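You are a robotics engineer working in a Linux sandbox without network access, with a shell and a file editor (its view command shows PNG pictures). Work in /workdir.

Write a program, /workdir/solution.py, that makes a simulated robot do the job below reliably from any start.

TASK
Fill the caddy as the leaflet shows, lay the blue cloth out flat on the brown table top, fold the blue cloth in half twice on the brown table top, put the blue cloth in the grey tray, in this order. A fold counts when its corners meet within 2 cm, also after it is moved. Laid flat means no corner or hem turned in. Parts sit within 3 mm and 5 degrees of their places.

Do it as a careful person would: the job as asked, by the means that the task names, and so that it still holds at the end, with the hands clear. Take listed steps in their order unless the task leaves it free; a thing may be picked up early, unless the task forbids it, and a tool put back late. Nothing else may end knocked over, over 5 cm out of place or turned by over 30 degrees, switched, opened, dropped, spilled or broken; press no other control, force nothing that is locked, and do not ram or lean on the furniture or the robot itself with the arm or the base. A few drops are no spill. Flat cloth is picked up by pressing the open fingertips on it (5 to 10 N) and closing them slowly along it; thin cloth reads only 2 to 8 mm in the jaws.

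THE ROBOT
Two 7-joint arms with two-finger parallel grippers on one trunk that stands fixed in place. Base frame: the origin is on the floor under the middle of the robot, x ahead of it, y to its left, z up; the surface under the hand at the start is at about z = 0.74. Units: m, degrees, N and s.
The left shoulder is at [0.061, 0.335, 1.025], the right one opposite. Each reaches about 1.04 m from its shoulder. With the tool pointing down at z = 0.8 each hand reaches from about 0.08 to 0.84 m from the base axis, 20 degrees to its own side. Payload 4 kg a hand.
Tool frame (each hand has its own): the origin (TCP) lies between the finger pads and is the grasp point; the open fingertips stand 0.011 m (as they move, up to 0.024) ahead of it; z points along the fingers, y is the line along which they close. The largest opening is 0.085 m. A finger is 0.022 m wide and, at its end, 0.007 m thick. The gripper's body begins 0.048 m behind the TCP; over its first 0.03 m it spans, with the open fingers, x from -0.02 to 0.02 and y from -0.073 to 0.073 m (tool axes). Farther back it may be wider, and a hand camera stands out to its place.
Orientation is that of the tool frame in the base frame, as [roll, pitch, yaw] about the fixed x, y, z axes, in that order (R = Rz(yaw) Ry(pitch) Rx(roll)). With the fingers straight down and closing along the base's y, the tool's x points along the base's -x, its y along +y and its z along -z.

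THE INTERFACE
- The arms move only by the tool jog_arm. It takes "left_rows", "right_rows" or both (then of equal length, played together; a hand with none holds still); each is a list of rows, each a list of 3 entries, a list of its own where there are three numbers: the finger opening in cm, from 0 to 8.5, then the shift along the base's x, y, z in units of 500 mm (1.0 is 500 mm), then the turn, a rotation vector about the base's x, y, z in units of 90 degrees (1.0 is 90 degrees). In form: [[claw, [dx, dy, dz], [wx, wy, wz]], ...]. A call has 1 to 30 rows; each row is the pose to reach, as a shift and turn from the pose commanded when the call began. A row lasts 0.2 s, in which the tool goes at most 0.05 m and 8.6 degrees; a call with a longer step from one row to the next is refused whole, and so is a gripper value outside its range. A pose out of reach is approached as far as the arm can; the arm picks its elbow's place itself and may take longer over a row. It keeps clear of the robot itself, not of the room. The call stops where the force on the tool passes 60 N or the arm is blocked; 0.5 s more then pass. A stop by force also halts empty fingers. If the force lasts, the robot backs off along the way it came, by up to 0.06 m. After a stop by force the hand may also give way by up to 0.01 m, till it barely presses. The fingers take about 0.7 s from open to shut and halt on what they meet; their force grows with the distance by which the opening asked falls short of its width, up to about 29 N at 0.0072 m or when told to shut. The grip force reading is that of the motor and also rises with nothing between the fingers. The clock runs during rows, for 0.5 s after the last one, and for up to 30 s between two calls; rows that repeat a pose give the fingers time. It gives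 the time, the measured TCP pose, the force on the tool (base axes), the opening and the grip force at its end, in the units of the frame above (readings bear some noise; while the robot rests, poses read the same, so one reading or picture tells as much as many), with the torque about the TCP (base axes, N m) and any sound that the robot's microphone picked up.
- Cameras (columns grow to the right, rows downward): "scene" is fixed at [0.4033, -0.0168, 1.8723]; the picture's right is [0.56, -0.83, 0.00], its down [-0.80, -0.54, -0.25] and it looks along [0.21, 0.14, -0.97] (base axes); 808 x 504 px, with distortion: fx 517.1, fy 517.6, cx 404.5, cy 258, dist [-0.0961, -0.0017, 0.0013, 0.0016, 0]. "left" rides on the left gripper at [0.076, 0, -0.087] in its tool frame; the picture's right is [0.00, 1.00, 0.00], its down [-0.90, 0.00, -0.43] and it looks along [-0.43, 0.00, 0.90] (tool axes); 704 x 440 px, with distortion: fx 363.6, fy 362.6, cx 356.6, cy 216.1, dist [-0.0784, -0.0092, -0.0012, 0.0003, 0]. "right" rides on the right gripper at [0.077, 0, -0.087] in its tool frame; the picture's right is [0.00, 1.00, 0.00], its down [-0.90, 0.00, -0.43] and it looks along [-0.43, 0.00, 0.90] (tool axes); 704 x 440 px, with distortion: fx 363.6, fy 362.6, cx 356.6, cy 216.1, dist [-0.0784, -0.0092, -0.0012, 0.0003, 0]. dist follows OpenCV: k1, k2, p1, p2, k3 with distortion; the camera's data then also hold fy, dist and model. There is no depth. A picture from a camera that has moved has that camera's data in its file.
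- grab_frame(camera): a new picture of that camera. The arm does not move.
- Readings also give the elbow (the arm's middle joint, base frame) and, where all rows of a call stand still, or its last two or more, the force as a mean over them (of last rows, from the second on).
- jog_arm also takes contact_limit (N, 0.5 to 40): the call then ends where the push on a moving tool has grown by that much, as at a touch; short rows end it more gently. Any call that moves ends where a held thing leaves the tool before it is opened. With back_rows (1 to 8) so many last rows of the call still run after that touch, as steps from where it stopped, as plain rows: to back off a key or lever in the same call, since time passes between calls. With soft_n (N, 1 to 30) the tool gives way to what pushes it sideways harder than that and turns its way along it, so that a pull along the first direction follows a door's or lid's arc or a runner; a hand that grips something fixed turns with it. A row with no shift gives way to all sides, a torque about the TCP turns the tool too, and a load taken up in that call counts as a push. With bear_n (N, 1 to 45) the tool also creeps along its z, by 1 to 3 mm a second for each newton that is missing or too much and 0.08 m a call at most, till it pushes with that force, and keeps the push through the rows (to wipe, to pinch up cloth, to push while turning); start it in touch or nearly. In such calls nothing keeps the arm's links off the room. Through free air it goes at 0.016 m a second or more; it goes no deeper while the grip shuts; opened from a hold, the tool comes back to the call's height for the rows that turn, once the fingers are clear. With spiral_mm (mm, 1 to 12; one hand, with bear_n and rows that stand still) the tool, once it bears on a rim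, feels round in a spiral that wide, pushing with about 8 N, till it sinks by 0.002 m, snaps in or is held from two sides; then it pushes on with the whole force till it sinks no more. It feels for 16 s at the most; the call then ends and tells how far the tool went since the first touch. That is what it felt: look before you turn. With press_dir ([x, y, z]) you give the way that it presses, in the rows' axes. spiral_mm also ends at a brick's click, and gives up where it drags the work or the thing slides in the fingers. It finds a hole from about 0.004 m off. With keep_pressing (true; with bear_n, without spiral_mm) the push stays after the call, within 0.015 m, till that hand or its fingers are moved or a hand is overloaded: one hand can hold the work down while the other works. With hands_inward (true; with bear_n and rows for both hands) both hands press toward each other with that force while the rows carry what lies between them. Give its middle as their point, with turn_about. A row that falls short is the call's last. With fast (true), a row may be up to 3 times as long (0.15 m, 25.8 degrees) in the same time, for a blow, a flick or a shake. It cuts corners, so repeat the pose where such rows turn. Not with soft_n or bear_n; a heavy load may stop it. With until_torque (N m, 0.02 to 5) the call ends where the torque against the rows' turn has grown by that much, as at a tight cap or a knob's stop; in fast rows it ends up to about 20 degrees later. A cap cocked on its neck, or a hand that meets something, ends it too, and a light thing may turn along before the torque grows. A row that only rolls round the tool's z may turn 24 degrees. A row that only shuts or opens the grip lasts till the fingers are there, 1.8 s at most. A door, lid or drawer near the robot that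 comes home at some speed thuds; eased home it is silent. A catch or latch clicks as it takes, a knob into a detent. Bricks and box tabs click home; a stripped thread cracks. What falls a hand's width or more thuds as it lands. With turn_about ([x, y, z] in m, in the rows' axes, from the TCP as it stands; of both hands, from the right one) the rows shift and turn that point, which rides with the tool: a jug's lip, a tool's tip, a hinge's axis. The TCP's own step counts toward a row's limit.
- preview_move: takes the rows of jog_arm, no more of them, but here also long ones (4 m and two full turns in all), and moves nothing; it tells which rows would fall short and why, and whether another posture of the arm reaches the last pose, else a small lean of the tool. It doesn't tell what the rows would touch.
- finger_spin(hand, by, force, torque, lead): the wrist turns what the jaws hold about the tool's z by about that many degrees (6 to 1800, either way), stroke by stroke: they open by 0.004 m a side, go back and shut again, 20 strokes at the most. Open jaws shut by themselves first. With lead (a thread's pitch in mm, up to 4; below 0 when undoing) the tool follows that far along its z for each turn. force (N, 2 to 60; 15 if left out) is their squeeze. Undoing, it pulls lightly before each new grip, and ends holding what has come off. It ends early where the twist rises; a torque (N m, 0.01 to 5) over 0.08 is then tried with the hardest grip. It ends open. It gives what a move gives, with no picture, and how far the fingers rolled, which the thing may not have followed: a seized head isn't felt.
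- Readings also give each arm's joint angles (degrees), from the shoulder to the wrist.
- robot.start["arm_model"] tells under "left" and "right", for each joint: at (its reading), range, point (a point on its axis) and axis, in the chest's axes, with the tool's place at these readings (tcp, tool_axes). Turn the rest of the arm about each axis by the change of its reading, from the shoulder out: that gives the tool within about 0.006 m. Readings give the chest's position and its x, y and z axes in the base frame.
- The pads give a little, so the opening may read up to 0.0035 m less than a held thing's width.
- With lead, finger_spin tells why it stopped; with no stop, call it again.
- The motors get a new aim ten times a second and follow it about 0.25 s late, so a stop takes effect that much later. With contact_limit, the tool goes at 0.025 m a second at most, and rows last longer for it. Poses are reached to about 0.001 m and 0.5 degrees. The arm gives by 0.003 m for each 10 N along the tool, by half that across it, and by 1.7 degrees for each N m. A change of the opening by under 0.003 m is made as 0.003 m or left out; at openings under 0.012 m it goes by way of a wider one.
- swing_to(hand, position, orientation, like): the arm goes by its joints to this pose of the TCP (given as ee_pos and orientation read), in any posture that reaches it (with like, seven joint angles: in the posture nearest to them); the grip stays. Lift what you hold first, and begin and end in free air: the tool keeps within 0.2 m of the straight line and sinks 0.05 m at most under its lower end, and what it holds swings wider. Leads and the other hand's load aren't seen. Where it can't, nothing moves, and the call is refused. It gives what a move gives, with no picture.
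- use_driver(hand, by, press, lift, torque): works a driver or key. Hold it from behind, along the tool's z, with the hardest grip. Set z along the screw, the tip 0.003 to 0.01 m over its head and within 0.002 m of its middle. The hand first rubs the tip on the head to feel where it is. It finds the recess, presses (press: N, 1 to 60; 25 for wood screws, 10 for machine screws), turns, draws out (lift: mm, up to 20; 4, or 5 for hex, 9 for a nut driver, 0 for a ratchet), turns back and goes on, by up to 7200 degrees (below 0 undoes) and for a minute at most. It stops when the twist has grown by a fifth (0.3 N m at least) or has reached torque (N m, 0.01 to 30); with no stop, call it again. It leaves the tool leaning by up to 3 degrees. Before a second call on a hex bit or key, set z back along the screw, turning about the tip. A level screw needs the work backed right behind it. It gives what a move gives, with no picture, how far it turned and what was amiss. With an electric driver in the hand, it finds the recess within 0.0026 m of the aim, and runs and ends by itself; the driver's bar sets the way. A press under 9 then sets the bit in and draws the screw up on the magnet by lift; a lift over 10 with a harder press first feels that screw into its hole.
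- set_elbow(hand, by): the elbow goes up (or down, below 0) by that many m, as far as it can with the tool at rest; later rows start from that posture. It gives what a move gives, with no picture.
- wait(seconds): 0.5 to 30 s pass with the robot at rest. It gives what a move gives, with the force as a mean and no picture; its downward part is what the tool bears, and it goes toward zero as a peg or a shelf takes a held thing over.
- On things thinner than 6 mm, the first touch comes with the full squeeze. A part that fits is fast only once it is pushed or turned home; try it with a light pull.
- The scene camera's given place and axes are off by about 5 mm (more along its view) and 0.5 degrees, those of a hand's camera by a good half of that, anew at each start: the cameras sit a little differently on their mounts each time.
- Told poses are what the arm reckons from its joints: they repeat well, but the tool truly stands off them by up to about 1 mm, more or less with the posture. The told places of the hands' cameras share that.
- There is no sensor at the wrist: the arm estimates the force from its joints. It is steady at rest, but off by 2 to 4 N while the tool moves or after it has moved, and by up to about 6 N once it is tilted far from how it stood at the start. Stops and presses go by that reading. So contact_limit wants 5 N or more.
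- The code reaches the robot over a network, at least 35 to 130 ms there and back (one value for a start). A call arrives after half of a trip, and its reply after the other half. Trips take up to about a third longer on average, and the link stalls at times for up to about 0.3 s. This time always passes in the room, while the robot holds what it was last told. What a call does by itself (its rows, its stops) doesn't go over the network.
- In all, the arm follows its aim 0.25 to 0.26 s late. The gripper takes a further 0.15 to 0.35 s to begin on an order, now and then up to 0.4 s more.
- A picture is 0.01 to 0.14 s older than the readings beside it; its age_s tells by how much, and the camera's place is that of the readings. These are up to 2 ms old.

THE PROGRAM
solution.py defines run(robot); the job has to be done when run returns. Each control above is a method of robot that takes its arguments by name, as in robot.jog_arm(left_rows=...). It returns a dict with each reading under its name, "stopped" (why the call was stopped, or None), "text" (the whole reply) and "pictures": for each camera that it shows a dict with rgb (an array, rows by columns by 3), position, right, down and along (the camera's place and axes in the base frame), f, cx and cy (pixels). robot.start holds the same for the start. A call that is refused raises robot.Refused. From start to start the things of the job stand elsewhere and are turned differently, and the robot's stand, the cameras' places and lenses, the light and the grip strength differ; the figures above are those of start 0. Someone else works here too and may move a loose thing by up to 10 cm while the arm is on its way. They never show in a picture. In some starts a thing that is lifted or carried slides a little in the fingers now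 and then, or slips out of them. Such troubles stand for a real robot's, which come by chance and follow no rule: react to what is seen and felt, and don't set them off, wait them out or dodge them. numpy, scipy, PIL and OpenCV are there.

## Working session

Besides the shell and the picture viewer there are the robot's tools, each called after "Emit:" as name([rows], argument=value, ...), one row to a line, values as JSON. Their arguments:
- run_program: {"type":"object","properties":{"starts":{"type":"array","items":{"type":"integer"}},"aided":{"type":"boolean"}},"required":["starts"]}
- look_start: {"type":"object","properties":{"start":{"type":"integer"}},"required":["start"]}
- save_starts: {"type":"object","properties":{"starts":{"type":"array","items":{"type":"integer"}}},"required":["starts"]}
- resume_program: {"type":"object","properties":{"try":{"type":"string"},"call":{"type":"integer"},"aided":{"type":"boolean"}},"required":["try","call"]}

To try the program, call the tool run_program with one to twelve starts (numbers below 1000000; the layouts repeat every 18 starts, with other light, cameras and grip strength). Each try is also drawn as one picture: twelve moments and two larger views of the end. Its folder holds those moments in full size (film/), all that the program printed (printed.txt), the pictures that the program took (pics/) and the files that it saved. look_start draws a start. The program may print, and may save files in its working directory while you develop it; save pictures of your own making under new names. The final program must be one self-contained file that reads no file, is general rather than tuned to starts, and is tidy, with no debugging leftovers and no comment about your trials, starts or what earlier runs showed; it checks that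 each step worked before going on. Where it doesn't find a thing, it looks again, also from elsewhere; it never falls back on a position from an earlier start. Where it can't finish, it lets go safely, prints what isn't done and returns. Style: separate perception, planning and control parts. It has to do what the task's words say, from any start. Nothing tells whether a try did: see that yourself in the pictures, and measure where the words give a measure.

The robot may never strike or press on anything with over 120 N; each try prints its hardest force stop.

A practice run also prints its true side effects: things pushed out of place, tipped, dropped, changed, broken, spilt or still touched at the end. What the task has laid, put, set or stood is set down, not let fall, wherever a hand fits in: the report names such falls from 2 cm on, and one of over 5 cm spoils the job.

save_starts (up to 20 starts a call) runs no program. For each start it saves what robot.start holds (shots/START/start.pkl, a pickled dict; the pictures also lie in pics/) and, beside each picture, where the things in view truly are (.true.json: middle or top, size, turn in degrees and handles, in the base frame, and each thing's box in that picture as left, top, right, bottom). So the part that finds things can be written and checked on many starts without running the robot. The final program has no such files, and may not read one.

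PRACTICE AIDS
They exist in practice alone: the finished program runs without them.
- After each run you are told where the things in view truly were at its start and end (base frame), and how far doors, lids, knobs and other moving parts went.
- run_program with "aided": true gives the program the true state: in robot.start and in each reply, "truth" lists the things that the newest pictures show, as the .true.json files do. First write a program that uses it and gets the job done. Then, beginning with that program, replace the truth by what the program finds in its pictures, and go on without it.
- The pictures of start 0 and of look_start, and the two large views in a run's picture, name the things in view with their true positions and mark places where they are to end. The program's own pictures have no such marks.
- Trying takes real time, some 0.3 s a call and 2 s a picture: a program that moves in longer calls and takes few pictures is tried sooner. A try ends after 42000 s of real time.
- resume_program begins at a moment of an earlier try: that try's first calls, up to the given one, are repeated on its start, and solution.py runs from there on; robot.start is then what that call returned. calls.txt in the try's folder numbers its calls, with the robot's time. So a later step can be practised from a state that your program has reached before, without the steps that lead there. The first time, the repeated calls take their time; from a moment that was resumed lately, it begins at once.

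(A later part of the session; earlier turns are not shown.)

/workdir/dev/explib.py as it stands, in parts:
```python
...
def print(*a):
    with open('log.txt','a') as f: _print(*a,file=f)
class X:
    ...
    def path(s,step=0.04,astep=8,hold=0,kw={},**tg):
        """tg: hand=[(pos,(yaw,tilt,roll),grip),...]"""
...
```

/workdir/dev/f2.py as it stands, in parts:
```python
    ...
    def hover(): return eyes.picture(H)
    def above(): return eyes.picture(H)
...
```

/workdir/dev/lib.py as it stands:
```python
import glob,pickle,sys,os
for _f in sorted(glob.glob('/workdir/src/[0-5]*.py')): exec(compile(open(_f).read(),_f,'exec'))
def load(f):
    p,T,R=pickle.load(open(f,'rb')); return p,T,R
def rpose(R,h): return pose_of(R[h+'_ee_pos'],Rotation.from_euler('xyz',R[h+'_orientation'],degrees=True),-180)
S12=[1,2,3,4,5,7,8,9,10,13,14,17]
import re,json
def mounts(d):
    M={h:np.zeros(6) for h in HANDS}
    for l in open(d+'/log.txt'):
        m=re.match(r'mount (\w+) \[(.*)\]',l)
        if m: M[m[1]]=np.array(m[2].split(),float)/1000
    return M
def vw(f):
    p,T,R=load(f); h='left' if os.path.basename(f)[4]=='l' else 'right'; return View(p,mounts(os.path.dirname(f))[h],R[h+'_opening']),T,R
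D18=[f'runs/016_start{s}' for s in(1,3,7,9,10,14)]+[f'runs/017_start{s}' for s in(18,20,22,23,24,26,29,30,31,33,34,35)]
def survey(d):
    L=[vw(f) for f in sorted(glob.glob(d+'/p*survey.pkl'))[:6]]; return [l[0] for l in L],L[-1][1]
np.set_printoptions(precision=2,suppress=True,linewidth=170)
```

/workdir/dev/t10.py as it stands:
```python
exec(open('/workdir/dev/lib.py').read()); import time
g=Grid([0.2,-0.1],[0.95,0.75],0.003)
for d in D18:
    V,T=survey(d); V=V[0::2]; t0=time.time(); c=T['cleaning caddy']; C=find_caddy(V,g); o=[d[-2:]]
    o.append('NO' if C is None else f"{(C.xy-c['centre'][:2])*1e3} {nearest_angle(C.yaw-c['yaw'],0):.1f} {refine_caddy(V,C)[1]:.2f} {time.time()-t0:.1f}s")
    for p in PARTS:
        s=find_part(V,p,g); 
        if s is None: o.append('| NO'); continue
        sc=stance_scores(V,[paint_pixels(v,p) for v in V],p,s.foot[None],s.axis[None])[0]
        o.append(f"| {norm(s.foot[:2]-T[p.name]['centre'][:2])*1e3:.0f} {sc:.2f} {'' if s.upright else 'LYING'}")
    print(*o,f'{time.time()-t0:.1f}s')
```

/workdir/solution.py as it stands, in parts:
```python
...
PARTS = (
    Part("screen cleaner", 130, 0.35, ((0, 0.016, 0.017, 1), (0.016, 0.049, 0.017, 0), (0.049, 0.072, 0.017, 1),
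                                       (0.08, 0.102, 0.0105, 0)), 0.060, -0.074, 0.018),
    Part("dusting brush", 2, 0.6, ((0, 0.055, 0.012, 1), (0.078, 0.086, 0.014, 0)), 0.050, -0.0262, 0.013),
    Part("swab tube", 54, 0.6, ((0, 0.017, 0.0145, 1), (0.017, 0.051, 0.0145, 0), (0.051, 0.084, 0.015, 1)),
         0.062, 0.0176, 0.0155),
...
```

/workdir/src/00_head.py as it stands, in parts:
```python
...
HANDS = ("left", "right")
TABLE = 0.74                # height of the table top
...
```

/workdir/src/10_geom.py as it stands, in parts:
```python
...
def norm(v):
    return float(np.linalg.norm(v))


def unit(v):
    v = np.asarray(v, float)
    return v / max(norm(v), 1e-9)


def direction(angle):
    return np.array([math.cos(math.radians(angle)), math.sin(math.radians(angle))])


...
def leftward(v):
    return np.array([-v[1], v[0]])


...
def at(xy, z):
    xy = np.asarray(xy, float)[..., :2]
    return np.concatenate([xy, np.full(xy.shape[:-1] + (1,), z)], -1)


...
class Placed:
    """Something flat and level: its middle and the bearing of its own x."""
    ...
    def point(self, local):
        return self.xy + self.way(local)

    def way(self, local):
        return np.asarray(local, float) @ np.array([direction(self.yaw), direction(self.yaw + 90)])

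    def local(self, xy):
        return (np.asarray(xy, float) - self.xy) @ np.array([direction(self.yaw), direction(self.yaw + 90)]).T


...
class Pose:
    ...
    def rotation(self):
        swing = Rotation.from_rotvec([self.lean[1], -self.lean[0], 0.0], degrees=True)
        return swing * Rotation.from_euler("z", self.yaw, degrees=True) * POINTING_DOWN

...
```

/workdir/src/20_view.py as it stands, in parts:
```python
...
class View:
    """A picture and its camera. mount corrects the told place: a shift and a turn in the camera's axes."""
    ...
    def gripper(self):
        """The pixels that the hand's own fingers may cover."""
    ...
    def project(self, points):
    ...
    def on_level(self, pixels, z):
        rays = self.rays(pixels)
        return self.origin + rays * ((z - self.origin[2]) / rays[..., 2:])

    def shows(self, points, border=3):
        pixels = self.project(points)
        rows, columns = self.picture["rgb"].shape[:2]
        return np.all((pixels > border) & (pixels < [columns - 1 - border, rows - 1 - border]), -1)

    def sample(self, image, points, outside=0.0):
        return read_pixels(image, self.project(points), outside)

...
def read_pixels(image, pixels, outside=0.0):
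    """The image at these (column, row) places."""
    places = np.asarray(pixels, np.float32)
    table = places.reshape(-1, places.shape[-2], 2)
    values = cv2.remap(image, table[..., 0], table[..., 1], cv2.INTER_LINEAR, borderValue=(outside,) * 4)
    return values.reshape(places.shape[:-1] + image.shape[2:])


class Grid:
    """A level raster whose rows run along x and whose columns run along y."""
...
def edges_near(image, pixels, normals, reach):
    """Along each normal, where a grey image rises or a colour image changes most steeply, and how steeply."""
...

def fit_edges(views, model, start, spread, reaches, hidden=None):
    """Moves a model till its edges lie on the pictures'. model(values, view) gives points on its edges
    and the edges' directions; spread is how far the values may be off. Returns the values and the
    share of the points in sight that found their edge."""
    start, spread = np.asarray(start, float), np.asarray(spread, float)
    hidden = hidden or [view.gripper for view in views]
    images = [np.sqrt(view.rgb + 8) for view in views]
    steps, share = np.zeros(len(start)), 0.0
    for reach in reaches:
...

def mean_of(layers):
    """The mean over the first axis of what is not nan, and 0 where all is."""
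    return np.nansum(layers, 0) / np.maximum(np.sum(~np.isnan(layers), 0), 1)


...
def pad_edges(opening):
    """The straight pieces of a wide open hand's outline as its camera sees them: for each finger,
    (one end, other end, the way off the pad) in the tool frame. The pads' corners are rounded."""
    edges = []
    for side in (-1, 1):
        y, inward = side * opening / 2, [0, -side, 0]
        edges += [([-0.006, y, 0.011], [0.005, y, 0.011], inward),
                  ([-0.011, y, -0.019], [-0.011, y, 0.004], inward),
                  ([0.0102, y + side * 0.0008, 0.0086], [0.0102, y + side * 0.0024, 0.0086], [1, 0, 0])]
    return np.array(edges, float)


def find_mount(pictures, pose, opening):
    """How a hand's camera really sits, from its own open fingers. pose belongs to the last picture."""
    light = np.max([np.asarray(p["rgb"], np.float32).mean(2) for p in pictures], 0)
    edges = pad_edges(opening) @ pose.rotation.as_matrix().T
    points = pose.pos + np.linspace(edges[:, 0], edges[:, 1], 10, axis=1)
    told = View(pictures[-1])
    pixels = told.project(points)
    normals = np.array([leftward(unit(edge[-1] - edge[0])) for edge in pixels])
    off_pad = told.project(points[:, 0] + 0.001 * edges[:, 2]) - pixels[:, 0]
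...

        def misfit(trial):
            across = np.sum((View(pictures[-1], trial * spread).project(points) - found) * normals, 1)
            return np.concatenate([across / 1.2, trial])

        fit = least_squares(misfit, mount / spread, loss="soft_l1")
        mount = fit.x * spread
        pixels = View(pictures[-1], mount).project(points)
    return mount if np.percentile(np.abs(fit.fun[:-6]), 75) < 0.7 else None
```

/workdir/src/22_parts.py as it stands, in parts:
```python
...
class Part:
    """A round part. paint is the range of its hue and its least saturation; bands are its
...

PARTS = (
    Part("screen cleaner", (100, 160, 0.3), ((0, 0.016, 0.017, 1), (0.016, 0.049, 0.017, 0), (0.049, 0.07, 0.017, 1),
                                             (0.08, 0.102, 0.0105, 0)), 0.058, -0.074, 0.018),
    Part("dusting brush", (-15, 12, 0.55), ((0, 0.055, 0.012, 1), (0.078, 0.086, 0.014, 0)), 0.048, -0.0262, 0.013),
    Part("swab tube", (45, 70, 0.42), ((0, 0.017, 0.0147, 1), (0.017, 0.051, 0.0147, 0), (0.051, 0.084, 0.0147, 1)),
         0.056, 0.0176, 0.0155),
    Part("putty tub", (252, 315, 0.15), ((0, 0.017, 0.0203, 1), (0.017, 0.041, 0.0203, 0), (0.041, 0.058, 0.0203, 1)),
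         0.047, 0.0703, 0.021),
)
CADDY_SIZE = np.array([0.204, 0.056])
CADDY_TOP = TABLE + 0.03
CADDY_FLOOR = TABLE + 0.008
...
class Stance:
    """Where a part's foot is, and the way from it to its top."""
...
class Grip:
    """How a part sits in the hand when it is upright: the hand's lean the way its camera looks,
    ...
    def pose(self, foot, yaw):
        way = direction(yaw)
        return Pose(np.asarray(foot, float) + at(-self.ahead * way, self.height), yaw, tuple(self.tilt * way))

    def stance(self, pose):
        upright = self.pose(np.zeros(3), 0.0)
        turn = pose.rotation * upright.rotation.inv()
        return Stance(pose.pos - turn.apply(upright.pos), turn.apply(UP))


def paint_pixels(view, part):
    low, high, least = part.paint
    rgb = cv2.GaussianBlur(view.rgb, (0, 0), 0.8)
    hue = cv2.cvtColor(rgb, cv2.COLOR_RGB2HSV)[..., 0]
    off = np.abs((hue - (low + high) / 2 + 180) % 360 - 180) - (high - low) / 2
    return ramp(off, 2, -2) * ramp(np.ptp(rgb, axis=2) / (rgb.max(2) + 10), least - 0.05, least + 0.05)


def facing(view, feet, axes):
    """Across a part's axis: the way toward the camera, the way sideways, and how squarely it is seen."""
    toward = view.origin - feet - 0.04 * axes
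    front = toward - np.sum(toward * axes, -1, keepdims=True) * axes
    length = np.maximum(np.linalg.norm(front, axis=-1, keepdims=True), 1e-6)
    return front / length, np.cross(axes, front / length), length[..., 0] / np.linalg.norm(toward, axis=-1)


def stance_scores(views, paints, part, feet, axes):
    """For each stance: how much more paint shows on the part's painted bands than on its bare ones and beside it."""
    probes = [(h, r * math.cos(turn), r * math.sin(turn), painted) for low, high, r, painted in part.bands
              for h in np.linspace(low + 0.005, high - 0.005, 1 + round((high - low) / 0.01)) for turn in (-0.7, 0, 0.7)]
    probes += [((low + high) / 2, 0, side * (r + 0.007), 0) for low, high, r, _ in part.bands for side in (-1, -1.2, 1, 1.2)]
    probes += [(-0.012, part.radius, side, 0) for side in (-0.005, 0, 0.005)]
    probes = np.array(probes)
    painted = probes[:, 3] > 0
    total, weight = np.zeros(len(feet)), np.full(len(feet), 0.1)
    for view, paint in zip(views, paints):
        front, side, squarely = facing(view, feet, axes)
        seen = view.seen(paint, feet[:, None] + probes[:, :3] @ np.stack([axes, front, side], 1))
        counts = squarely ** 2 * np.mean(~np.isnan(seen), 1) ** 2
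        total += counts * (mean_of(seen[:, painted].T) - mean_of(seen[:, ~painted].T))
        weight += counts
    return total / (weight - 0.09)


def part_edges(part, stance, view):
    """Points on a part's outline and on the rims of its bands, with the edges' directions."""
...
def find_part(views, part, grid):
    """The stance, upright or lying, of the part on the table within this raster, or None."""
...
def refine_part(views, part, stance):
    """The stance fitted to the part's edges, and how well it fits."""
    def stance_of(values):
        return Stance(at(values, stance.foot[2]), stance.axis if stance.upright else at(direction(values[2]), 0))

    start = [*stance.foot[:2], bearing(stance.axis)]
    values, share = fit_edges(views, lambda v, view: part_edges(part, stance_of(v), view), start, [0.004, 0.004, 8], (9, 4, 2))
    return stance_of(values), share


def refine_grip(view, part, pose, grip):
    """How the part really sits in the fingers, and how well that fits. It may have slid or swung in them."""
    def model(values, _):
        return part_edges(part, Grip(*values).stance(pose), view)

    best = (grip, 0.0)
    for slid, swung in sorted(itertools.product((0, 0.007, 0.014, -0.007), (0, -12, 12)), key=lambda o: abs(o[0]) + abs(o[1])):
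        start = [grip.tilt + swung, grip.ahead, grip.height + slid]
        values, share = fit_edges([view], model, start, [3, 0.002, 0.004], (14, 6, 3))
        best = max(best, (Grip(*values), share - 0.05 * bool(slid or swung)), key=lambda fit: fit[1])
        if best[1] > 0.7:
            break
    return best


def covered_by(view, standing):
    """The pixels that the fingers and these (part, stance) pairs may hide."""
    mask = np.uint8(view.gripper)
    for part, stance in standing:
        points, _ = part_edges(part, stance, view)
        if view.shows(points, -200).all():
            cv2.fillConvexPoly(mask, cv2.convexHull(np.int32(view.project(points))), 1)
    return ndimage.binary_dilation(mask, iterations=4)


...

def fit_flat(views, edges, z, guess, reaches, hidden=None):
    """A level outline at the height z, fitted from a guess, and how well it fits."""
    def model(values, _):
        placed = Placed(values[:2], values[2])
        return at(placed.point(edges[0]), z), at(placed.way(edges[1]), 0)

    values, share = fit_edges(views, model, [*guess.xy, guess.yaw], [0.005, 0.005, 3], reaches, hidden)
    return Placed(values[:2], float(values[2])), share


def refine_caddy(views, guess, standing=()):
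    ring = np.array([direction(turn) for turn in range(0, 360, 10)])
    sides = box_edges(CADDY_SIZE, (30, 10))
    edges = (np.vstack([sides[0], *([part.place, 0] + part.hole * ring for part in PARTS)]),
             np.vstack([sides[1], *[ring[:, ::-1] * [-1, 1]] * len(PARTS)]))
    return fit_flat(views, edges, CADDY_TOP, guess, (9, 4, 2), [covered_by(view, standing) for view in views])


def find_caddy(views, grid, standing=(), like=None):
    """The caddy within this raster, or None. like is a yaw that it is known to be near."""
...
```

View /workdir/tmp/a.png

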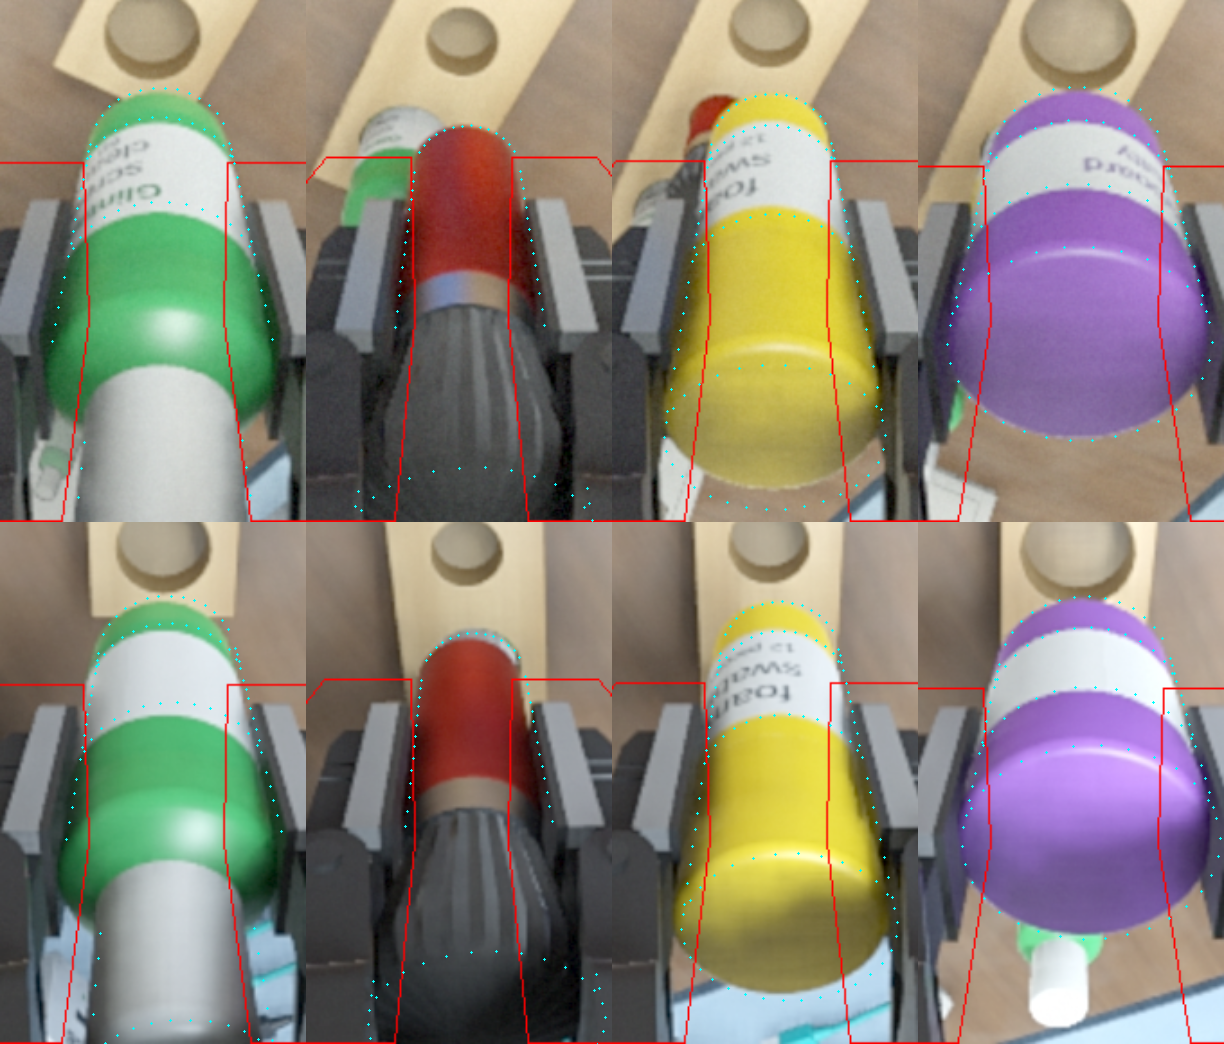

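```bash
cd /workdir && cat > dev/t13.py <<'E'
exec(open('/workdir/dev/lib.py').read())
from scipy.signal import find_peaks
H=(.060,.050,.062,.052)
for k,(p,h) in enumerate(zip(PARTS,H)):
    E=[];W=[]
    for d in D18[6:]:
        v,T,R=vw(sorted(glob.glob(d+'/p*above.pkl'))[k]); pose=rpose(R,'left')
        if norm(pose.lean)>3: continue
        Rg=load(sorted(glob.glob(d+'/p*hover.pkl'))[k])[2]
        st=Grip(0,0,h).stance(pose); fr,sd,_=facing(v,st.foot,st.axis); hs=np.arange(-8,p.height*1e3+3,.1)/1e3; im=np.sqrt(v.rgb+8)
        pr=np.mean([v.sample(im,st.foot+hs[:,None]*st.axis+p.radius*(fr*math.cos(a)+sd*math.sin(a))) for a in np.linspace(-.4,.4,9)],0)
        g=np.linalg.norm(ndimage.gaussian_filter1d(pr,5,axis=0,order=1),axis=1); pk,_=find_peaks(g,height=g.max()*.22,distance=25); E.append(hs[pk]*1e3)
        ws=[]
        for hh in(.008,.03,.045,.06):
            rs=np.arange(-2,2,.05)/1e3+p.radius; gz=math.acos(p.radius/((v.origin-st.foot)@fr)); o=[]
            for way in(-1,1):
                pr=np.mean([v.sample(im,st.foot+(hh+e)*st.axis+rs[:,None]*(fr*math.cos(gz)+way*sd*math.sin(gz))) for e in(-.002,0,.002)],0)
                o.append(rs[np.argmax(np.linalg.norm(ndimage.gaussian_filter1d(pr,4,axis=0,order=1,mode='nearest'),axis=1))])
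            ws+=[np.mean(o)*1e3]
        W.append(ws+[(o[1]-o[0])*500])
    print(p.name,'radii',np.median(W,0),np.std(W,0))
    for e in E[:7]: print('   ',e.round(1))
E
python3 dev/t13.py
```

```text
screen cleaner radii [16.31 17.51 17.26 17.76  0.1 ] [0.27 0.38 0.44 0.6  0.79]
    [-4.   1.2 17.3 29.7 33.7 42.6 46.6 51.5 84.9]
    [ 0.3 16.7 41.6 45.9 50.9 74.4 85. ]
    [ 52.2  84.8 103.6]
    [ 15.4  50.   83.4 104.3]
    [-7.   1.8 16.7 41.7 45.8 50.6 83.9]
    [ 16.9  51.1 102.3]
    [-2.   2.1 17.6 42.7 46.  51.8 75.  85.4]
dusting brush radii [11.74 12.65 12.24 12.09  0.25] [0.09 0.4  0.73 0.74 0.47]
    [-4.6 52.  59.2]
    [ 0.3 50.7 58.1]
    [ 0.3 50.6 58. ]
    [-3.3  1.2 51.5 58.7]
    [-0.5 49.4 56.6]
    [-4.7  1.4 52.3 59.6]
    [ 3.2 53.  60.3]
swab tube radii [14.73 15.1  14.75 14.88 -0.25] [0.17 0.7  0.59 0.57 0.79]
    [ 0.4 14.5 48.7 81.9]
    [ 2.5 17.1 24.1 27.  32.7 37.6 46.4 52.2 85.8]
    [ 4.  17.9 52.5 85.5]
    [ 4.4 18.8 25.7 34.  38.7 43.  47.5 53.1 86. ]
    [ 4.  18.1 24.8 27.6 33.1 37.6 41.7 46.2 52.  84.6]
    [ 0.8 16.  31.2 36.  40.1 45.  51.2 85.1]
    [ 2.1 16.4 51.7 85.3]
putty tub radii [19.57 20.49 20.59 19.85 -0.15] [0.35 0.09 0.15 0.78 0.62]
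    [ 3.2 18.  32.4 42.5 60.1]
    [-0.6 16.8 41.8 56.  60.1]
    [-2.8 -0.   5.3 18.6 42.9 58.8]
    [-2.1  2.2 17.1 31.2 35.  41.6 59.6]
    [ 1.7 17.9 32.3 35.7 42.5 58.3]
    [ 0.4 17.4 42.  58.4]
    [-5.9  1.2 18.5 43.5 59.3]
```

```bash
cd /workdir && python3 - <<'E'
p='src/22_parts.py'; s=open(p).read()
old=s[s.index('PARTS = ('):s.index('CADDY_SIZE = ')]
s=s.replace(old,'''PARTS = (
    Part("screen cleaner", paint=(100, 160, 0.3), hold_at=0.058, place=-0.074, hole=0.018,
         bands=((0.0015, 0.0168, 0.017, 1), (0.0168, 0.051, 0.017, 0), (0.051, 0.07, 0.017, 1), (0.08, 0.102, 0.01, 0))),
    Part("dusting brush", paint=(-15, 12, 0.55), hold_at=0.047, place=-0.0262, hole=0.013,
         bands=((0.001, 0.051, 0.012, 1), (0.051, 0.058, 0.012, 0), (0.078, 0.085, 0.0135, 0))),
    Part("swab tube", paint=(45, 70, 0.42), hold_at=0.054, place=0.0176, hole=0.0155,
         bands=((0.002, 0.017, 0.0147, 1), (0.017, 0.0515, 0.0147, 0), (0.0515, 0.083, 0.0147, 1))),
    Part("putty tub", paint=(252, 315, 0.15), hold_at=0.047, place=0.0703, hole=0.021,
         bands=((0.002, 0.0173, 0.0203, 1), (0.0173, 0.042, 0.0203, 0), (0.042, 0.058, 0.0203, 1))),
)
''')
s=s.replace("fit_edges([view], model, start, [3, 0.002, 0.004], (14, 6, 3))","fit_edges([view], model, start, [3, 0.002, 0.004], (12, 6, 3), [np.zeros_like(view.gripper)])")
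s=s.replace("np.linspace(low + 0.005, high - 0.005, 1 + round((high - low) / 0.01))","np.linspace(low, high, 3 + round((high - low) / 0.012))[1:-1]")
open(p,'w').write(s)
E
cat > dev/t14.py <<'E'
exec(open('/workdir/dev/lib.py').read()); import time
H=(.060,.050,.062,.052)
for k,(p,h) in enumerate(zip(PARTS,H)):
    A=[];B=[];C=[];t0=time.time()
    for d in D18[6:]:
        v,T,R=vw(sorted(glob.glob(d+'/p*hover.pkl'))[k]); pose=rpose(R,'left'); F=Placed(pose.xy,pose.yaw); c=np.array(T[p.name]['centre'][:2])
        s=find_part([v],p,Grid(c-.13,c+.13,.002))
        if s is None or not s.upright: print('MISS',d,p.name,s); continue
        s2,sh=refine_part([v],p,s); A.append([*((F.local(s2.foot[:2])-F.local(c))*1e3),norm(s2.foot-s.foot)*1e3,sh])
        v,T,R=vw(sorted(glob.glob(d+'/p*above.pkl'))[k]); pose=rpose(R,'left'); F=Placed(pose.xy,pose.yaw); t=pose.lean@direction(pose.yaw); g0=Grip(8*round(t/8),0,h)
        g,sh=refine_grip(v,p,pose,g0); B.append([g.tilt-g0.tilt,g.ahead*1e3,(g.height-h)*1e3,sh])
        c=T['cleaning caddy']; Ct=Placed(np.array(c['centre'][:2]),c['yaw']); st=[(o,Stance(at(Ct.point([o.place,0]),CADDY_FLOOR))) for o in PARTS[:k]]+[(p,g0.stance(pose))]
        Cf,sh=refine_caddy([v],Placed(Ct.xy+[.002,.002],Ct.yaw+1),st); C2=find_caddy([v],Grid(Ct.xy-.25,Ct.xy+.25,.003),st,Ct.yaw)
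        C.append([*((F.local(Cf.point([p.place,0]))-F.local(Ct.point([p.place,0])))*1e3),sh,-1 if C2 is None else norm(C2.xy-Cf.xy)*1e3])
    print(p.name,f'{time.time()-t0:.0f}s')
    for n,X in(('hover',A),('grip',B),('hole',C)): print('  ',n,np.mean(X,0),'sd',np.std(X,0),'min',np.min(X,0),'max',np.max(X,0))
    print('   hole-hover fwd',(np.array(C)[:,0]-np.array(A)[:,0]) if len(A)==len(C) else '')
E
python3 dev/t14.py
```

```text
screen cleaner 9s
   hover [-0.75 -0.26  0.86  0.75] sd [0.56 0.98 0.34 0.07] min [-1.55 -1.9   0.41  0.58] max [0.24 1.71 1.65 0.84]
   grip [-0.51 -1.36 -3.    0.64] sd [1.07 2.96 4.98 0.12] min [ -2.25  -6.83 -13.52   0.43] max [1.8  6.17 7.52 0.79]
   hole [-0.88 -0.46  1.   -0.33] sd [0.73 0.67 0.01 0.47] min [-1.89 -1.77  0.98 -1.  ] max [0.23 0.8  1.   0.01]
   hole-hover fwd [-1.01 -1.53  0.19  1.32 -0.29  1.4   1.02  0.57 -1.22 -0.41 -0.78 -0.78]
dusting brush 10s
   hover [-0.44 -0.55  2.43  0.66] sd [0.54 0.98 0.42 0.03] min [-1.65 -2.2   1.86  0.61] max [0.5  1.38 3.21 0.72]
   grip [ 1.44 -1.53 -6.14  0.6 ] sd [ 1.91  5.57 10.41  0.09] min [ -1.46 -10.83 -21.24   0.38] max [5.45 4.21 4.12 0.72]
   hole [-1.13 -0.28  0.99  0.  ] sd [0.87 0.67 0.02 0.  ] min [-2.89 -1.14  0.96  0.  ] max [0.5  0.97 1.   0.  ]
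   hole-hover fwd [-1.82 -1.5  -0.47  1.14 -1.06 -0.23  1.04 -0.46 -0.99 -0.31 -1.48 -2.05]
MISS runs/017_start23 swab tube None
swab tube 9s
   hover [-0.35 -0.13  0.68  0.77] sd [0.55 1.07 0.35 0.05] min [-1.27 -2.    0.13  0.67] max [0.42 1.96 1.12 0.81]
   grip [-0.02 -1.42 -2.04  0.59] sd [1.36 3.17 4.85 0.13] min [ -2.58  -7.45 -12.16   0.37] max [2.51 1.57 2.12 0.74]
   hole [-1.21 -0.52  0.93 -0.27] sd [0.78 0.92 0.03 0.45] min [-2.99 -1.81  0.91 -1.  ] max [0.3  1.31 1.   0.01]
   hole-hover fwd [-1.55 -2.6  -0.58 -0.    0.15  0.45  0.6  -1.83 -1.57 -1.41 -1.16]
putty tub 10s
   hover [-0.52 -0.22  0.57  0.66] sd [0.59 0.87 0.36 0.02] min [-1.85 -1.56  0.07  0.63] max [0.35 1.68 1.1  0.7 ]
   grip [0.14 0.61 0.73 0.6 ] sd [0.99 1.88 3.78 0.11] min [ -2.19  -5.15 -11.42   0.37] max [1.28 2.01 3.42 0.73]
   hole [-1.07 -0.27  0.92 -0.35] sd [0.67 1.02 0.07 2.15] min [-2.27 -1.77  0.8  -1.  ] max [0.49 1.47 1.   6.77]
   hole-hover fwd [-0.81 -2.43 -0.32  1.14 -0.9   0.15  1.24 -0.03 -1.34 -1.65 -1.43 -0.27]
```

```bash
cd /workdir && python3 - <<'E'
p='src/20_view.py'; s=open(p).read()
old=s[s.index('def fit_edges('):s.index('def mean_of(')]
new='''def fit_edges(views, images, model, start, spread, reaches):
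    """Moves a model till its edges lie on those of the views' images, which are nan where something is in the way.
    model(values, view) gives points on its edges and the edges' directions; spread is how far the values
    may be off. Returns the values and the share of the points in sight that found their edge."""
    start, spread = np.asarray(start, float), np.asarray(spread, float)
    steps, share = np.zeros(len(start)), 0.0
    for reach in reaches:
        matches, sought = [], 0
        for view, image in zip(views, images):
            points, tangents = model(start + steps * spread, view)
            pixels = view.project(points)
            normals = (view.project(points + 0.001 * tangents) - pixels)[:, ::-1] * [1, -1]
            normals /= np.maximum(np.linalg.norm(normals, axis=1, keepdims=True), 1e-9)
            found, steepness = edges_near(image, pixels, normals, reach)
            in_sight = view.shows(points, 6) & ~np.isnan(read_pixels(image, pixels)[:, 0])
            clear = in_sight & (steepness > 0.22)
            matches.append((view, clear, found[clear], normals[clear]))
            sought += in_sight.sum()
        if sum(match[1].sum() for match in matches) < 16:
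            return start, 0.0

        def misfit(trial):
            return np.concatenate([np.sum((view.project(model(start + trial * spread, view)[0][clear]) - found) * normals, 1)
                                   for view, clear, found, normals in matches] + [0.5 * trial])

        fit = least_squares(misfit, steps, loss="cauchy", f_scale=max(0.7, reach / 5), max_nfev=12)
        steps, share = fit.x, np.sum(np.abs(fit.fun[:-len(start)]) < 1.2) / sought
    return start + steps * spread, float(share)


def edge_image(view, hidden=False):
    return np.where((view.gripper | hidden)[..., None], np.float32(np.nan), np.sqrt(view.rgb + 8))


'''
s=s.replace(old,new); open(p,'w').write(s)
p='src/22_parts.py'; s=open(p).read()
s=s.replace('''    values, share = fit_edges(views, lambda v, view: part_edges(part, stance_of(v), view), start, [0.004, 0.004, 8], (9, 4, 2))''','''    values, share = fit_edges(views, [edge_image(view) for view in views],
                              lambda trial, view: part_edges(part, stance_of(trial), view), start, [0.004, 0.004, 8], (7, 4, 2))''')
old=s[s.index('def refine_grip('):s.index('def covered_by(')]
new='''def refine_grip(view, part, pose, grip):
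    """How the part seems to sit in the fingers, by the edges of its paint, and how well that fits."""
    def model(values, _):
        return part_edges(part, Grip(*values).stance(pose), view)

    paint = 3 * cv2.GaussianBlur(paint_pixels(view, part), (0, 0), 1.0)[..., None].repeat(3, 2)
    fits = [fit_edges([view], [paint], model, [grip.tilt + swung, grip.ahead, grip.height + slid], [3, 0.002, 0.004], (12, 6, 3))
            for slid, swung in ((0, 0), (0.008, 0), (0.016, 0), (0, -14), (0, 14))]
    values, share = max(fits, key=lambda fit: fit[1] + 0.05 * (fit is fits[0]))
    return Grip(*values), share


'''
s=s.replace(old,new)
s=s.replace('''    """The pixels that the fingers and these (part, stance) pairs may hide."""
    mask = np.uint8(view.gripper)''','''    """The pixels that these (part, stance) pairs may hide."""
    mask = np.zeros(view.gripper.shape, np.uint8)''')
s=s.replace('def fit_flat(views, edges, z, guess, reaches, hidden=None):','def fit_flat(views, images, edges, z, guess):').replace("fit_edges(views, model, [*guess.xy, guess.yaw], [0.005, 0.005, 3], reaches, hidden)","fit_edges(views, images, model, [*guess.xy, guess.yaw], [0.005, 0.005, 3], (9, 4, 2))")
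s=s.replace("return fit_flat(views, edges, CADDY_TOP, guess, (9, 4, 2), [covered_by(view, standing) for view in views])","return fit_flat(views, [edge_image(view, covered_by(view, standing)) for view in views], edges, CADDY_TOP, guess)")
open(p,'w').write(s)
E
python3 dev/t14.py | grep -v -e hole -e hover
cat > dev/t15.py <<'E'
# systematic mount bias from caddy edges vs truth
exec(open('/workdir/dev/lib.py').read())
rows=[]
for d in D18[6:]:
    for tag in('above','survey','hover'):
      for k,f in enumerate(sorted(glob.glob(d+f'/p*l_*{tag}.pkl'))):
        v,T,R=vw(f); c=T['cleaning caddy']; Ct=Placed(np.array(c['centre'][:2]),c['yaw']); pose=rpose(R,'left')
        if tag=='hover':
            p=PARTS[k]; c=np.array(T[p.name]['centre'][:2]); s,sh=refine_part([v],p,Stance(at(c,TABLE))); z=TABLE+p.height*.5; rows.append((v,v.project(at(s.foot,z)),z,c,tag)); continue
        st=[(o,Stance(at(Ct.point([o.place,0]),CADDY_FLOOR))) for o in PARTS[:k]]+[(PARTS[k],Grip(0,0,.055).stance(pose))] if tag=='above' else []
        if tag=='survey' and not v.shows(at(Ct.point([[-.1,0],[.1,0]]),.77)).all(): continue
        Cf,sh=refine_caddy([v],Ct,st); x=PARTS[k].place if tag=='above' else 0
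        if sh>.8: rows.append((v,v.project(at(Cf.point([x,0]),.77)),.77,Ct.point([x,0]),tag))
def res(b):
    o=[]
    for v,px,z,c,_ in rows:
        w=View(dict(v.picture,position=v.origin,right=v.axes[0],down=v.axes[1],along=v.axes[2]),b/1e3); e=w.on_level(px[None],z)[0,:2]-c; r=unit(v.axes[0][:2]); o.append([e@leftward(r),e@r])
    return np.array(o)*1e3
tags=np.array([r[4] for r in rows])
f=least_squares(lambda b:np.r_[res(b).ravel(),b/3],np.zeros(6)); print('bias mm,mrad',f.x)
for t in set(tags): print(t,(tags==t).sum(),res(np.zeros(6))[tags==t].mean(0),res(f.x)[tags==t].mean(0),res(f.x)[tags==t].std(0))
M=np.array([mounts(d)[h] for d in D18 for h in HANDS])*1e3; print('mounts mean',M.mean(0),'sd',M.std(0))
E
python3 dev/t15.py
```

```text
screen cleaner 7s
   grip [-1.93 -1.13 -2.87  0.41] sd [3.83 3.61 5.89 0.09] min [-13.75  -4.57  -9.91   0.23] max [ 3.41 10.34 14.55  0.5 ]
dusting brush 7s
   grip [1.23 5.7  8.82 0.39] sd [3.46 4.03 8.62 0.1 ] min [-8.98 -2.58 -5.91  0.26] max [ 5.54 15.04 31.79  0.61]
MISS runs/017_start23 swab tube None
swab tube 6s
   grip [1.28 0.53 1.12 0.42] sd [3.04 1.28 1.44 0.09] min [-0.94 -1.01 -0.74  0.24] max [10.54  2.7   3.9   0.56]
putty tub 7s
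   grip [-4.96  0.73  2.28  0.47] sd [9.3  1.57 1.17 0.09] min [-26.13  -3.34   0.1    0.3 ] max [1.06 2.78 3.87 0.62]
bias mm,mrad [-0.42 -0.1   1.14  3.37 -3.62  0.97]
hover 48 [ 0.52 -0.28] [-0.12 -0.02] [0.6  0.97]
above 48 [ 1.03 -0.34] [0.12 0.08] [0.76 0.85]
survey 20 [ 1.46 -1.23] [ 0.01 -0.14] [1.08 1.3 ]
mounts mean [-0.23  1.17  0.88 -0.14 -0.11 -0.54] sd [2.01 1.81 2.84 0.35 1.09 3.24]
```

```bash
cd /workdir && python3 - <<'E'
p='src/22_parts.py'; s=open(p).read()
s=s.replace('(45, 70, 0.42)','(37, 70, 0.56)')
old=s[s.index('def refine_grip('):s.index('def covered_by(')]
new='''def slide_of(view, part, stance):
    """How far a held part has slid down along its axis from this stance, and how well its paint then matches."""
    front, side, _ = facing(view, stance.foot, stance.axis)
    top = min(max(high for _, high, _, painted in part.bands if painted) + 0.008, part.height - 0.012)
    heights, slides = np.arange(-0.006, top, 0.0005), np.arange(-0.01, 0.03, 0.0005)
    expected = np.any([(heights > low) & (heights < high) for low, high, _, painted in part.bands if painted], 0)
    line = (heights - slides[:, None])[..., None] * stance.axis + stance.foot
    paint = paint_pixels(view, part)
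    seen = np.median([view.sample(paint, line + part.radius * (front * math.cos(turn) + side * math.sin(turn)))
                      for turn in np.linspace(-0.5, 0.5, 7)], 0)
    match = 1 - np.abs(seen - expected).mean(1)
    return float(slides[np.argmax(match)]), float(match.max())


'''
s=s.replace(old,new); open(p,'w').write(s)
p='src/20_view.py'; s=open(p).read()
s=s.replace('''[([-0.006, y, 0.011], [0.005, y, 0.011], inward),
                  ([-0.011, y, -0.019], [-0.011, y, 0.004], inward),
                  ([0.0102, y + side * 0.0008, 0.0086], [0.0102, y + side * 0.0024, 0.0086], [1, 0, 0])]''','''[([-0.005, y, 0.0114], [0.006, y, 0.0114], inward),
                  ([-0.0102, y, -0.019], [-0.0102, y, 0.004], inward),
                  ([0.011, y + side * 0.0008, 0.009], [0.011, y + side * 0.0024, 0.009], [1, 0, 0])]''')
open(p,'w').write(s)
s=open('dev/lib.py').read()
s=s.replace('''    return M
def vw''','''    if int(os.path.basename(d)[:3])<=17:
        if d not in _MC:
            _MC[d]={}
            for h in HANDS:
                L=[load(f) for f in sorted(glob.glob(d+f'/p*{h[0]}_dev_survey.pkl'))[:3]]; _MC[d][h]=find_mount([l[0] for l in L],rpose(L[-1][2],h),L[-1][2][h+'_opening'])
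        return _MC[d]
    return M
_MC={}
def vw''')
open('dev/lib.py','w').write(s)
s=open('dev/t14.py').read()
s=s.replace("g,sh=refine_grip(v,p,pose,g0); B.append([g.tilt-g0.tilt,g.ahead*1e3,(g.height-h)*1e3,sh])","sl,sh=slide_of(v,p,g0.stance(pose)); B.append([sl*1e3,sh,slide_of(v,p,Grip(g0.tilt+6,0,h).stance(pose))[1],slide_of(v,p,Grip(g0.tilt,0,h-.01).stance(pose))[0]*1e3])")
open('dev/t14.py','w').write(s)
E
python3 dev/t15.py; python3 dev/t14.py | grep -v -e hole-; python3 dev/t10.py | cut -d'|' -f4 | tr '\n' ' '
```

```text
 1 0.86    4 0.97    2 0.95    4 0.86    2 0.76    3 0.67    3 0.51    3 0.91    1 0.86    3 0.89    5 0.74   Traceback (most recent call last):
  File "/workdir/dev/t15.py", line 7, in <module>
    v,T,R=vw(f); c=T['cleaning caddy']; Ct=Placed(np.array(c['centre'][:2]),c['yaw']); pose=rpose(R,'left')
          ~~^^^
  File "<string>", line 22, in vw
  File "/workdir/src/20_view.py", line 8, in __init__
    self.origin = np.asarray(picture["position"], float) + np.asarray(mount[:3]) @ told
                                                                      ~~~~~^^^^
TypeError: 'NoneType' object is not subscriptable
Traceback (most recent call last):
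  File "/workdir/dev/t14.py", line 6, in <module>
    v,T,R=vw(sorted(glob.glob(d+'/p*hover.pkl'))[k]); pose=rpose(R,'left'); F=Placed(pose.xy,pose.yaw); c=np.array(T[p.name]['centre'][:2])
          ~~^^^^^^^^^^^^^^^^^^^^^^^^^^^^^^^^^^^^^^^^
  File "<string>", line 22, in vw
  File "/workdir/src/20_view.py", line 8, in __init__
    self.origin = np.asarray(picture["position"], float) + np.asarray(mount[:3]) @ told
                                                                      ~~~~~^^^^
TypeError: 'NoneType' object is not subscriptable
Traceback (most recent call last):
  File "/workdir/dev/t10.py", line 4, in <module>
    V,T=survey(d); V=V[0::2]; t0=time.time(); c=T['cleaning caddy']; C=find_caddy(V,g); o=[d[-2:]]
        ~~~~~~^^^
  File "<string>", line 25, in survey
  File "<string>", line 22, in vw
  File "/workdir/src/20_view.py", line 8, in __init__
    self.origin = np.asarray(picture["position"], float) + np.asarray(mount[:3]) @ told
                                                                      ~~~~~^^^^
TypeError: 'NoneType' object is not subscriptable
```

```bash
cd /workdir && cat > dev/t16.py <<'E'
exec(open('/workdir/dev/lib.py').read())
src=open('src/20_view.py').read(); src=src[src.index('def find_mount'):]; src=src[:src.rindex('    return mount')]+'    return mount,fit.fun[:-6]\n'; exec(src)
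RR=[]
for d in D18:
    o=[]
    for h in HANDS:
        L=[load(f) for f in sorted(glob.glob(d+f'/p*{h[0]}_dev_survey.pkl'))[:3]]; m,r=find_mount([l[0] for l in L],rpose(L[-1][2],h),L[-1][2][h+'_opening'])
        o+=[m*1e3,np.percentile(abs(r),[50,75,90])]; RR.append(np.median(r.reshape(6,10),1))
    print(d[-2:],*o)
print(np.median(RR,0))
E
python3 dev/t16.py
```

```text
t1 [ 1.11 -1.73  3.13 -0.5   0.85  4.35] [0.16 0.27 0.37] [ 0.17  1.24 -2.77  0.06 -0.97 -2.41] [0.15 0.23 0.33]
t3 [-1.07  0.75  1.07 -0.18 -0.38 -4.34] [0.18 0.3  0.43] [-1.35 -0.94  0.61 -0.2  -0.26  0.25] [0.14 0.25 0.38]
t7 [-1.81  1.64  0.63 -0.39 -1.03 -2.5 ] [0.16 0.27 0.48] [-0.61 -0.77  3.09 -0.08  0.31 -2.6 ] [0.16 0.25 0.3 ]
t9 [ 3.08  2.17 -1.2  -0.1  -1.63 -3.44] [0.21 0.39 0.65] [ 1.02 -0.95 -3.01 -0.19  0.44 -0.96] [0.15 0.21 0.31]
10 [-2.05  0.61  1.72 -0.82  0.    0.19] [0.3  0.43 0.52] [-0.92 -0.29  1.18 -0.26  0.08 -2.02] [0.13 0.18 0.28]
14 [ 0.59  1.78 -3.79 -0.15 -0.78  1.91] [0.23 0.34 0.49] [ 1.73 -2.97  1.56 -0.68 -0.98 -4.21] [0.2  0.27 0.39]
18 [-3.76  1.43  5.06 -0.35  0.62  3.55] [0.21 0.48 0.62] [ 1.72  0.66  0.95 -0.24 -0.73  0.95] [0.13 0.27 0.38]
20 [-0.75 -1.46 -3.57 -0.3  -0.64  1.42] [0.18 0.29 0.47] [2.57 1.45 1.42 0.23 0.22 3.7 ] [0.16 0.23 0.28]
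22 [-0.46 -2.38  4.94 -0.91 -0.04 -0.37] [0.23 0.39 0.73] [-3.31 -1.47  5.26 -0.4  -0.57  3.99] [0.21 0.3  0.49]
23 [-0.52  0.38  7.06 -0.42  1.35  2.09] [0.14 0.29 0.64] [ 0.39  4.07 -1.34  0.15 -0.51  0.22] [0.08 0.24 0.3 ]
24 [ 2.37  0.38 -1.7  -0.5  -0.08  2.25] [0.22 0.42 1.24] [-0.75  0.36  3.77  0.06 -0.88 -4.51] [0.13 0.25 0.56]
26 [-0.78 -3.91  4.7  -1.28  4.14  2.12] [0.4  0.81 0.99] [-0.59 -0.09 -3.9  -0.01 -0.36  1.19] [0.17 0.27 0.38]
29 [ 2.95  3.84  1.64  0.08 -1.38 -0.5 ] [0.16 0.23 0.48] [ 0.82  0.15 -1.28  0.33  0.52  1.25] [0.06 0.15 0.25]
30 [-2.12  0.87  2.83 -0.35 -0.4  -5.19] [0.18 0.27 0.34] [-1.68  0.97  3.17  0.11  0.05 -0.59] [0.1  0.14 0.2 ]
31 [-0.49  3.03 -3.92  0.3  -0.73 -5.14] [0.11 0.19 0.28] [ 0.01  1.53 -0.14 -0.08 -1.02 -0.2 ] [0.17 0.28 0.4 ]
33 [-1.6   0.23 -0.5   0.01 -0.35 -5.87] [0.15 0.24 0.39] [ 5.71  1.78  2.41 -0.02 -1.04 -0.69] [0.09 0.19 0.26]
34 [-0.01  2.06  0.1  -0.16  0.68 -4.85] [0.19 0.3  0.5 ] [-3.    0.33  0.85 -0.39 -1.52 -7.7 ] [0.18 0.43 0.67]
35 [-1.64 -0.89 -1.53 -0.24  0.05  3.59] [0.19 0.28 0.37] [-3.86 -3.28  3.59 -0.66  1.47  4.1 ] [0.13 0.29 0.39]
[-0.04  0.11  0.01 -0.12  0.15  0.04]
```

```bash
cd /workdir && sed -i 's/np.percentile(np.abs(fit.fun\[:-6\]), 75) < 0.7 else None/np.percentile(np.abs(fit.fun[:-6]), 75) < 1.1 else None/' src/20_view.py; python3 dev/t15.py; python3 dev/t14.py | grep -v -e hole-; python3 dev/t10.py | cut -d'|' -f4 | tr '\n' ' '
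```

```text
bias mm,mrad [-0.41  0.71  1.06  3.5  -3.55  0.89]
hover 48 [ 1.44 -0.3 ] [-0.11 -0.04] [0.59 0.98]
survey 20 [ 2.45 -1.34] [ 0.03 -0.15] [1.08 1.31]
above 45 [ 1.88 -0.31] [0.1  0.11] [0.78 0.84]
mounts mean [-0.25  0.29  0.89 -0.24 -0.15 -0.58] sd [2.02 1.81 2.84 0.34 1.03 3.19]
screen cleaner 7s
   hover [-1.66 -0.28  0.91  0.72] sd [0.57 0.99 0.33 0.06] min [-2.49 -1.97  0.53  0.58] max [-0.71  1.66  1.6   0.8 ]
   grip [ 1.17  0.88  0.81 11.17] sd [1.01 0.02 0.04 1.01] min [-1.    0.82  0.7   9.  ] max [ 2.5   0.89  0.86 12.5 ]
   hole [-1.74 -0.47  0.98 -0.25] sd [0.76 0.66 0.01 0.43] min [-2.84 -1.66  0.96 -1.  ] max [-0.56  0.81  1.    0.  ]
dusting brush 5s
   hover [-1.28 -0.58  2.36  0.68] sd [0.55 0.98 0.75 0.04] min [-2.54 -2.29  1.14  0.62] max [-0.44  1.3   3.58  0.75]
   grip [ 0.46  0.99  0.87 10.46] sd [1.14 0.   0.01 1.14] min [-1.    0.98  0.84  9.  ] max [ 3.    0.99  0.88 13.  ]
   hole [-1.98 -0.29  0.98  0.  ] sd [0.88 0.68 0.02 0.  ] min [-3.74 -1.23  0.92  0.  ] max [-0.3   0.98  1.    0.  ]
swab tube 5s
   hover [-1.38 -0.12  1.25  0.78] sd [0.58 1.03 0.49 0.04] min [-2.24 -2.05  0.39  0.69] max [-0.57  1.91  2.06  0.82]
   grip [ 2.21  0.97  0.87 12.21] sd [1.85 0.01 0.02 1.85] min [-0.5   0.93  0.84  9.5 ] max [ 6.    0.99  0.91 16.  ]
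   hole [-2.03 -0.38  0.91 -0.25] sd [0.76 0.99 0.03 0.43] min [-3.8  -1.84  0.86 -1.  ] max [-0.49  1.33  0.98  0.  ]
putty tub 5s
   hover [-1.41 -0.23  0.76  0.65] sd [0.59 0.87 0.25 0.03] min [-2.76 -1.59  0.39  0.6 ] max [-0.56  1.6   1.19  0.69]
   grip [ 0.67  0.94  0.81 10.67] sd [3.27 0.08 0.04 3.27] min [-9.5   0.67  0.68  0.5 ] max [ 4.5   0.98  0.84 14.5 ]
   hole [-1.97 -0.27  0.88 -1.  ] sd [0.69 1.01 0.07 0.  ] min [-3.11 -1.69  0.74 -1.  ] max [-0.31  1.48  0.97 -1.  ]
 1 0.86    4 0.97    2 0.95    4 0.86    2 0.76    3 0.67    3 0.51    3 0.91    1 0.86    3 0.89    5 0.74    2 0.63    3 0.95    2 0.66    4 0.90    3 0.90    2 0.95    4 0.83   
```

```bash
cd /workdir && python3 dev/t_cal.py | cut -c1-110; python3 - <<'E'
exec(open('/workdir/dev/lib.py').read())
for f in sorted(glob.glob('runs/017_start22/p*l_*.pkl'))[:7]:
    p,T,R=load(f); pose=rpose(R,'left'); Rm=pose.rotation.inv(); print(f[-20:],p['age_s'],Rm.apply(np.array(p['position'])-pose.pos)*1e3,Rm.apply(p['along']),R['left_orientation'])
E
tail -5 runs/017_start22/calls.txt | cut -c1-300
```

```text
1 0 [ 0.9  -1.69  3.6 ] [-0.01  0.    0.29] err fwd,left [-2.04 -0.14] hx [-74.99 -27.37  16.29  68.83] r [17.
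2 0 [1.76 2.29 4.73] [-0.03  0.03  0.13] err fwd,left [-0.79  0.55] hx [-72.84 -25.34  18.22  70.76] r [17.8  
3 0 [-0.28 -0.27  0.71] [-0.01 -0.04 -0.31] err fwd,left [-2.29  1.06] hx [-73.11 -25.54  18.04  70.61] r [17.
4 0 [ 1.46 -0.01 -3.72] [ 0.01 -0.03 -0.32] err fwd,left [-1.36  0.62] hx [-73.84 -26.04  17.62  70.28] r [17.
5 0 [0.02 1.28 6.46] [-0.02 -0.04 -0.08] err fwd,left [-1.48  0.04] hx [-74.54 -26.89  16.79  69.43] r [17.92 
7 0 [-2.04  1.91  0.39] [-0.02 -0.04 -0.03] err fwd,left [-0.52 -1.19] hx [-74.64 -26.88  16.9   69.73] r [17.
8 0 [-0.51  1.11  0.88] [-0.01  0.02  0.17] err fwd,left [-1.47  0.54] hx [-74.16 -26.39  17.32  69.81] r [17.
9 0 [ 2.75  2.03 -1.7 ] [ 0.01 -0.12 -0.06] err fwd,left [-1.89  0.17] hx [-73.46 -25.72  18.06  70.67] r [17.
10 0 [-1.7   0.23  1.58] [-0.03  0.02 -0.01] err fwd,left [-0.97 -0.4 ] hx [-72.   -24.29  19.46  72.14] r [17
13 0 [ 0.87 -1.14 -7.38] [-0.02 -0.    0.06] err fwd,left [-1.79  0.2 ] hx [-74.36 -26.78  16.75  69.3 ] r [17
14 0 [ 0.53  1.86 -3.89] [ 0.01 -0.05  0.12] err fwd,left [-0.85  0.  ] hx [-74.24 -26.68  16.92  69.54] r [17
17 0 [-2.84  1.46 -5.83] [0.01 0.08 0.16] err fwd,left [-0.21  0.09] hx [-72.64 -24.9   18.88  71.59] r [17.86
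p003l_dev_survey.pkl 0.027 [ 75.85   0.4  -85.6 ] [-0.43 -0.    0.9 ] [-180.0, -0.3, 90.0]
p006l_dev_survey.pkl 0.041 [ 75.95   0.5  -85.63] [-0.43 -0.    0.9 ] [-179.8, 0.1, 90.0]
p009l_dev_survey.pkl 0.017 [ 75.7   0.2 -85.6] [-0.43 -0.    0.9 ] [180.0, 0.0, 90.0]
rt22/p013l_hover.pkl 0.045 [ 76.58   0.46 -85.63] [-0.43 -0.    0.9 ] [-180.0, 0.1, -1.3]
rt22/p017l_above.pkl 0.029 [ 76.51  -0.54 -85.67] [-0.43  0.    0.9 ] [179.7, -0.4, -146.7]
rt22/p023l_after.pkl 0.033 [ 76.5   -0.67 -85.67] [-0.43  0.    0.9 ] [-179.9, 0.2, -146.7]
rt22/p025l_hover.pkl 0.026 [ 76.48   0.32 -85.7 ] [-0.43 -0.    0.9 ] [-180.0, 0.0, 7.9]
55 78.0 s jog_arm
56 79.2 s jog_arm
57 80.5 s jog_arm
58 82.0 s jog_arm
59 82.1 s grab_frame
```

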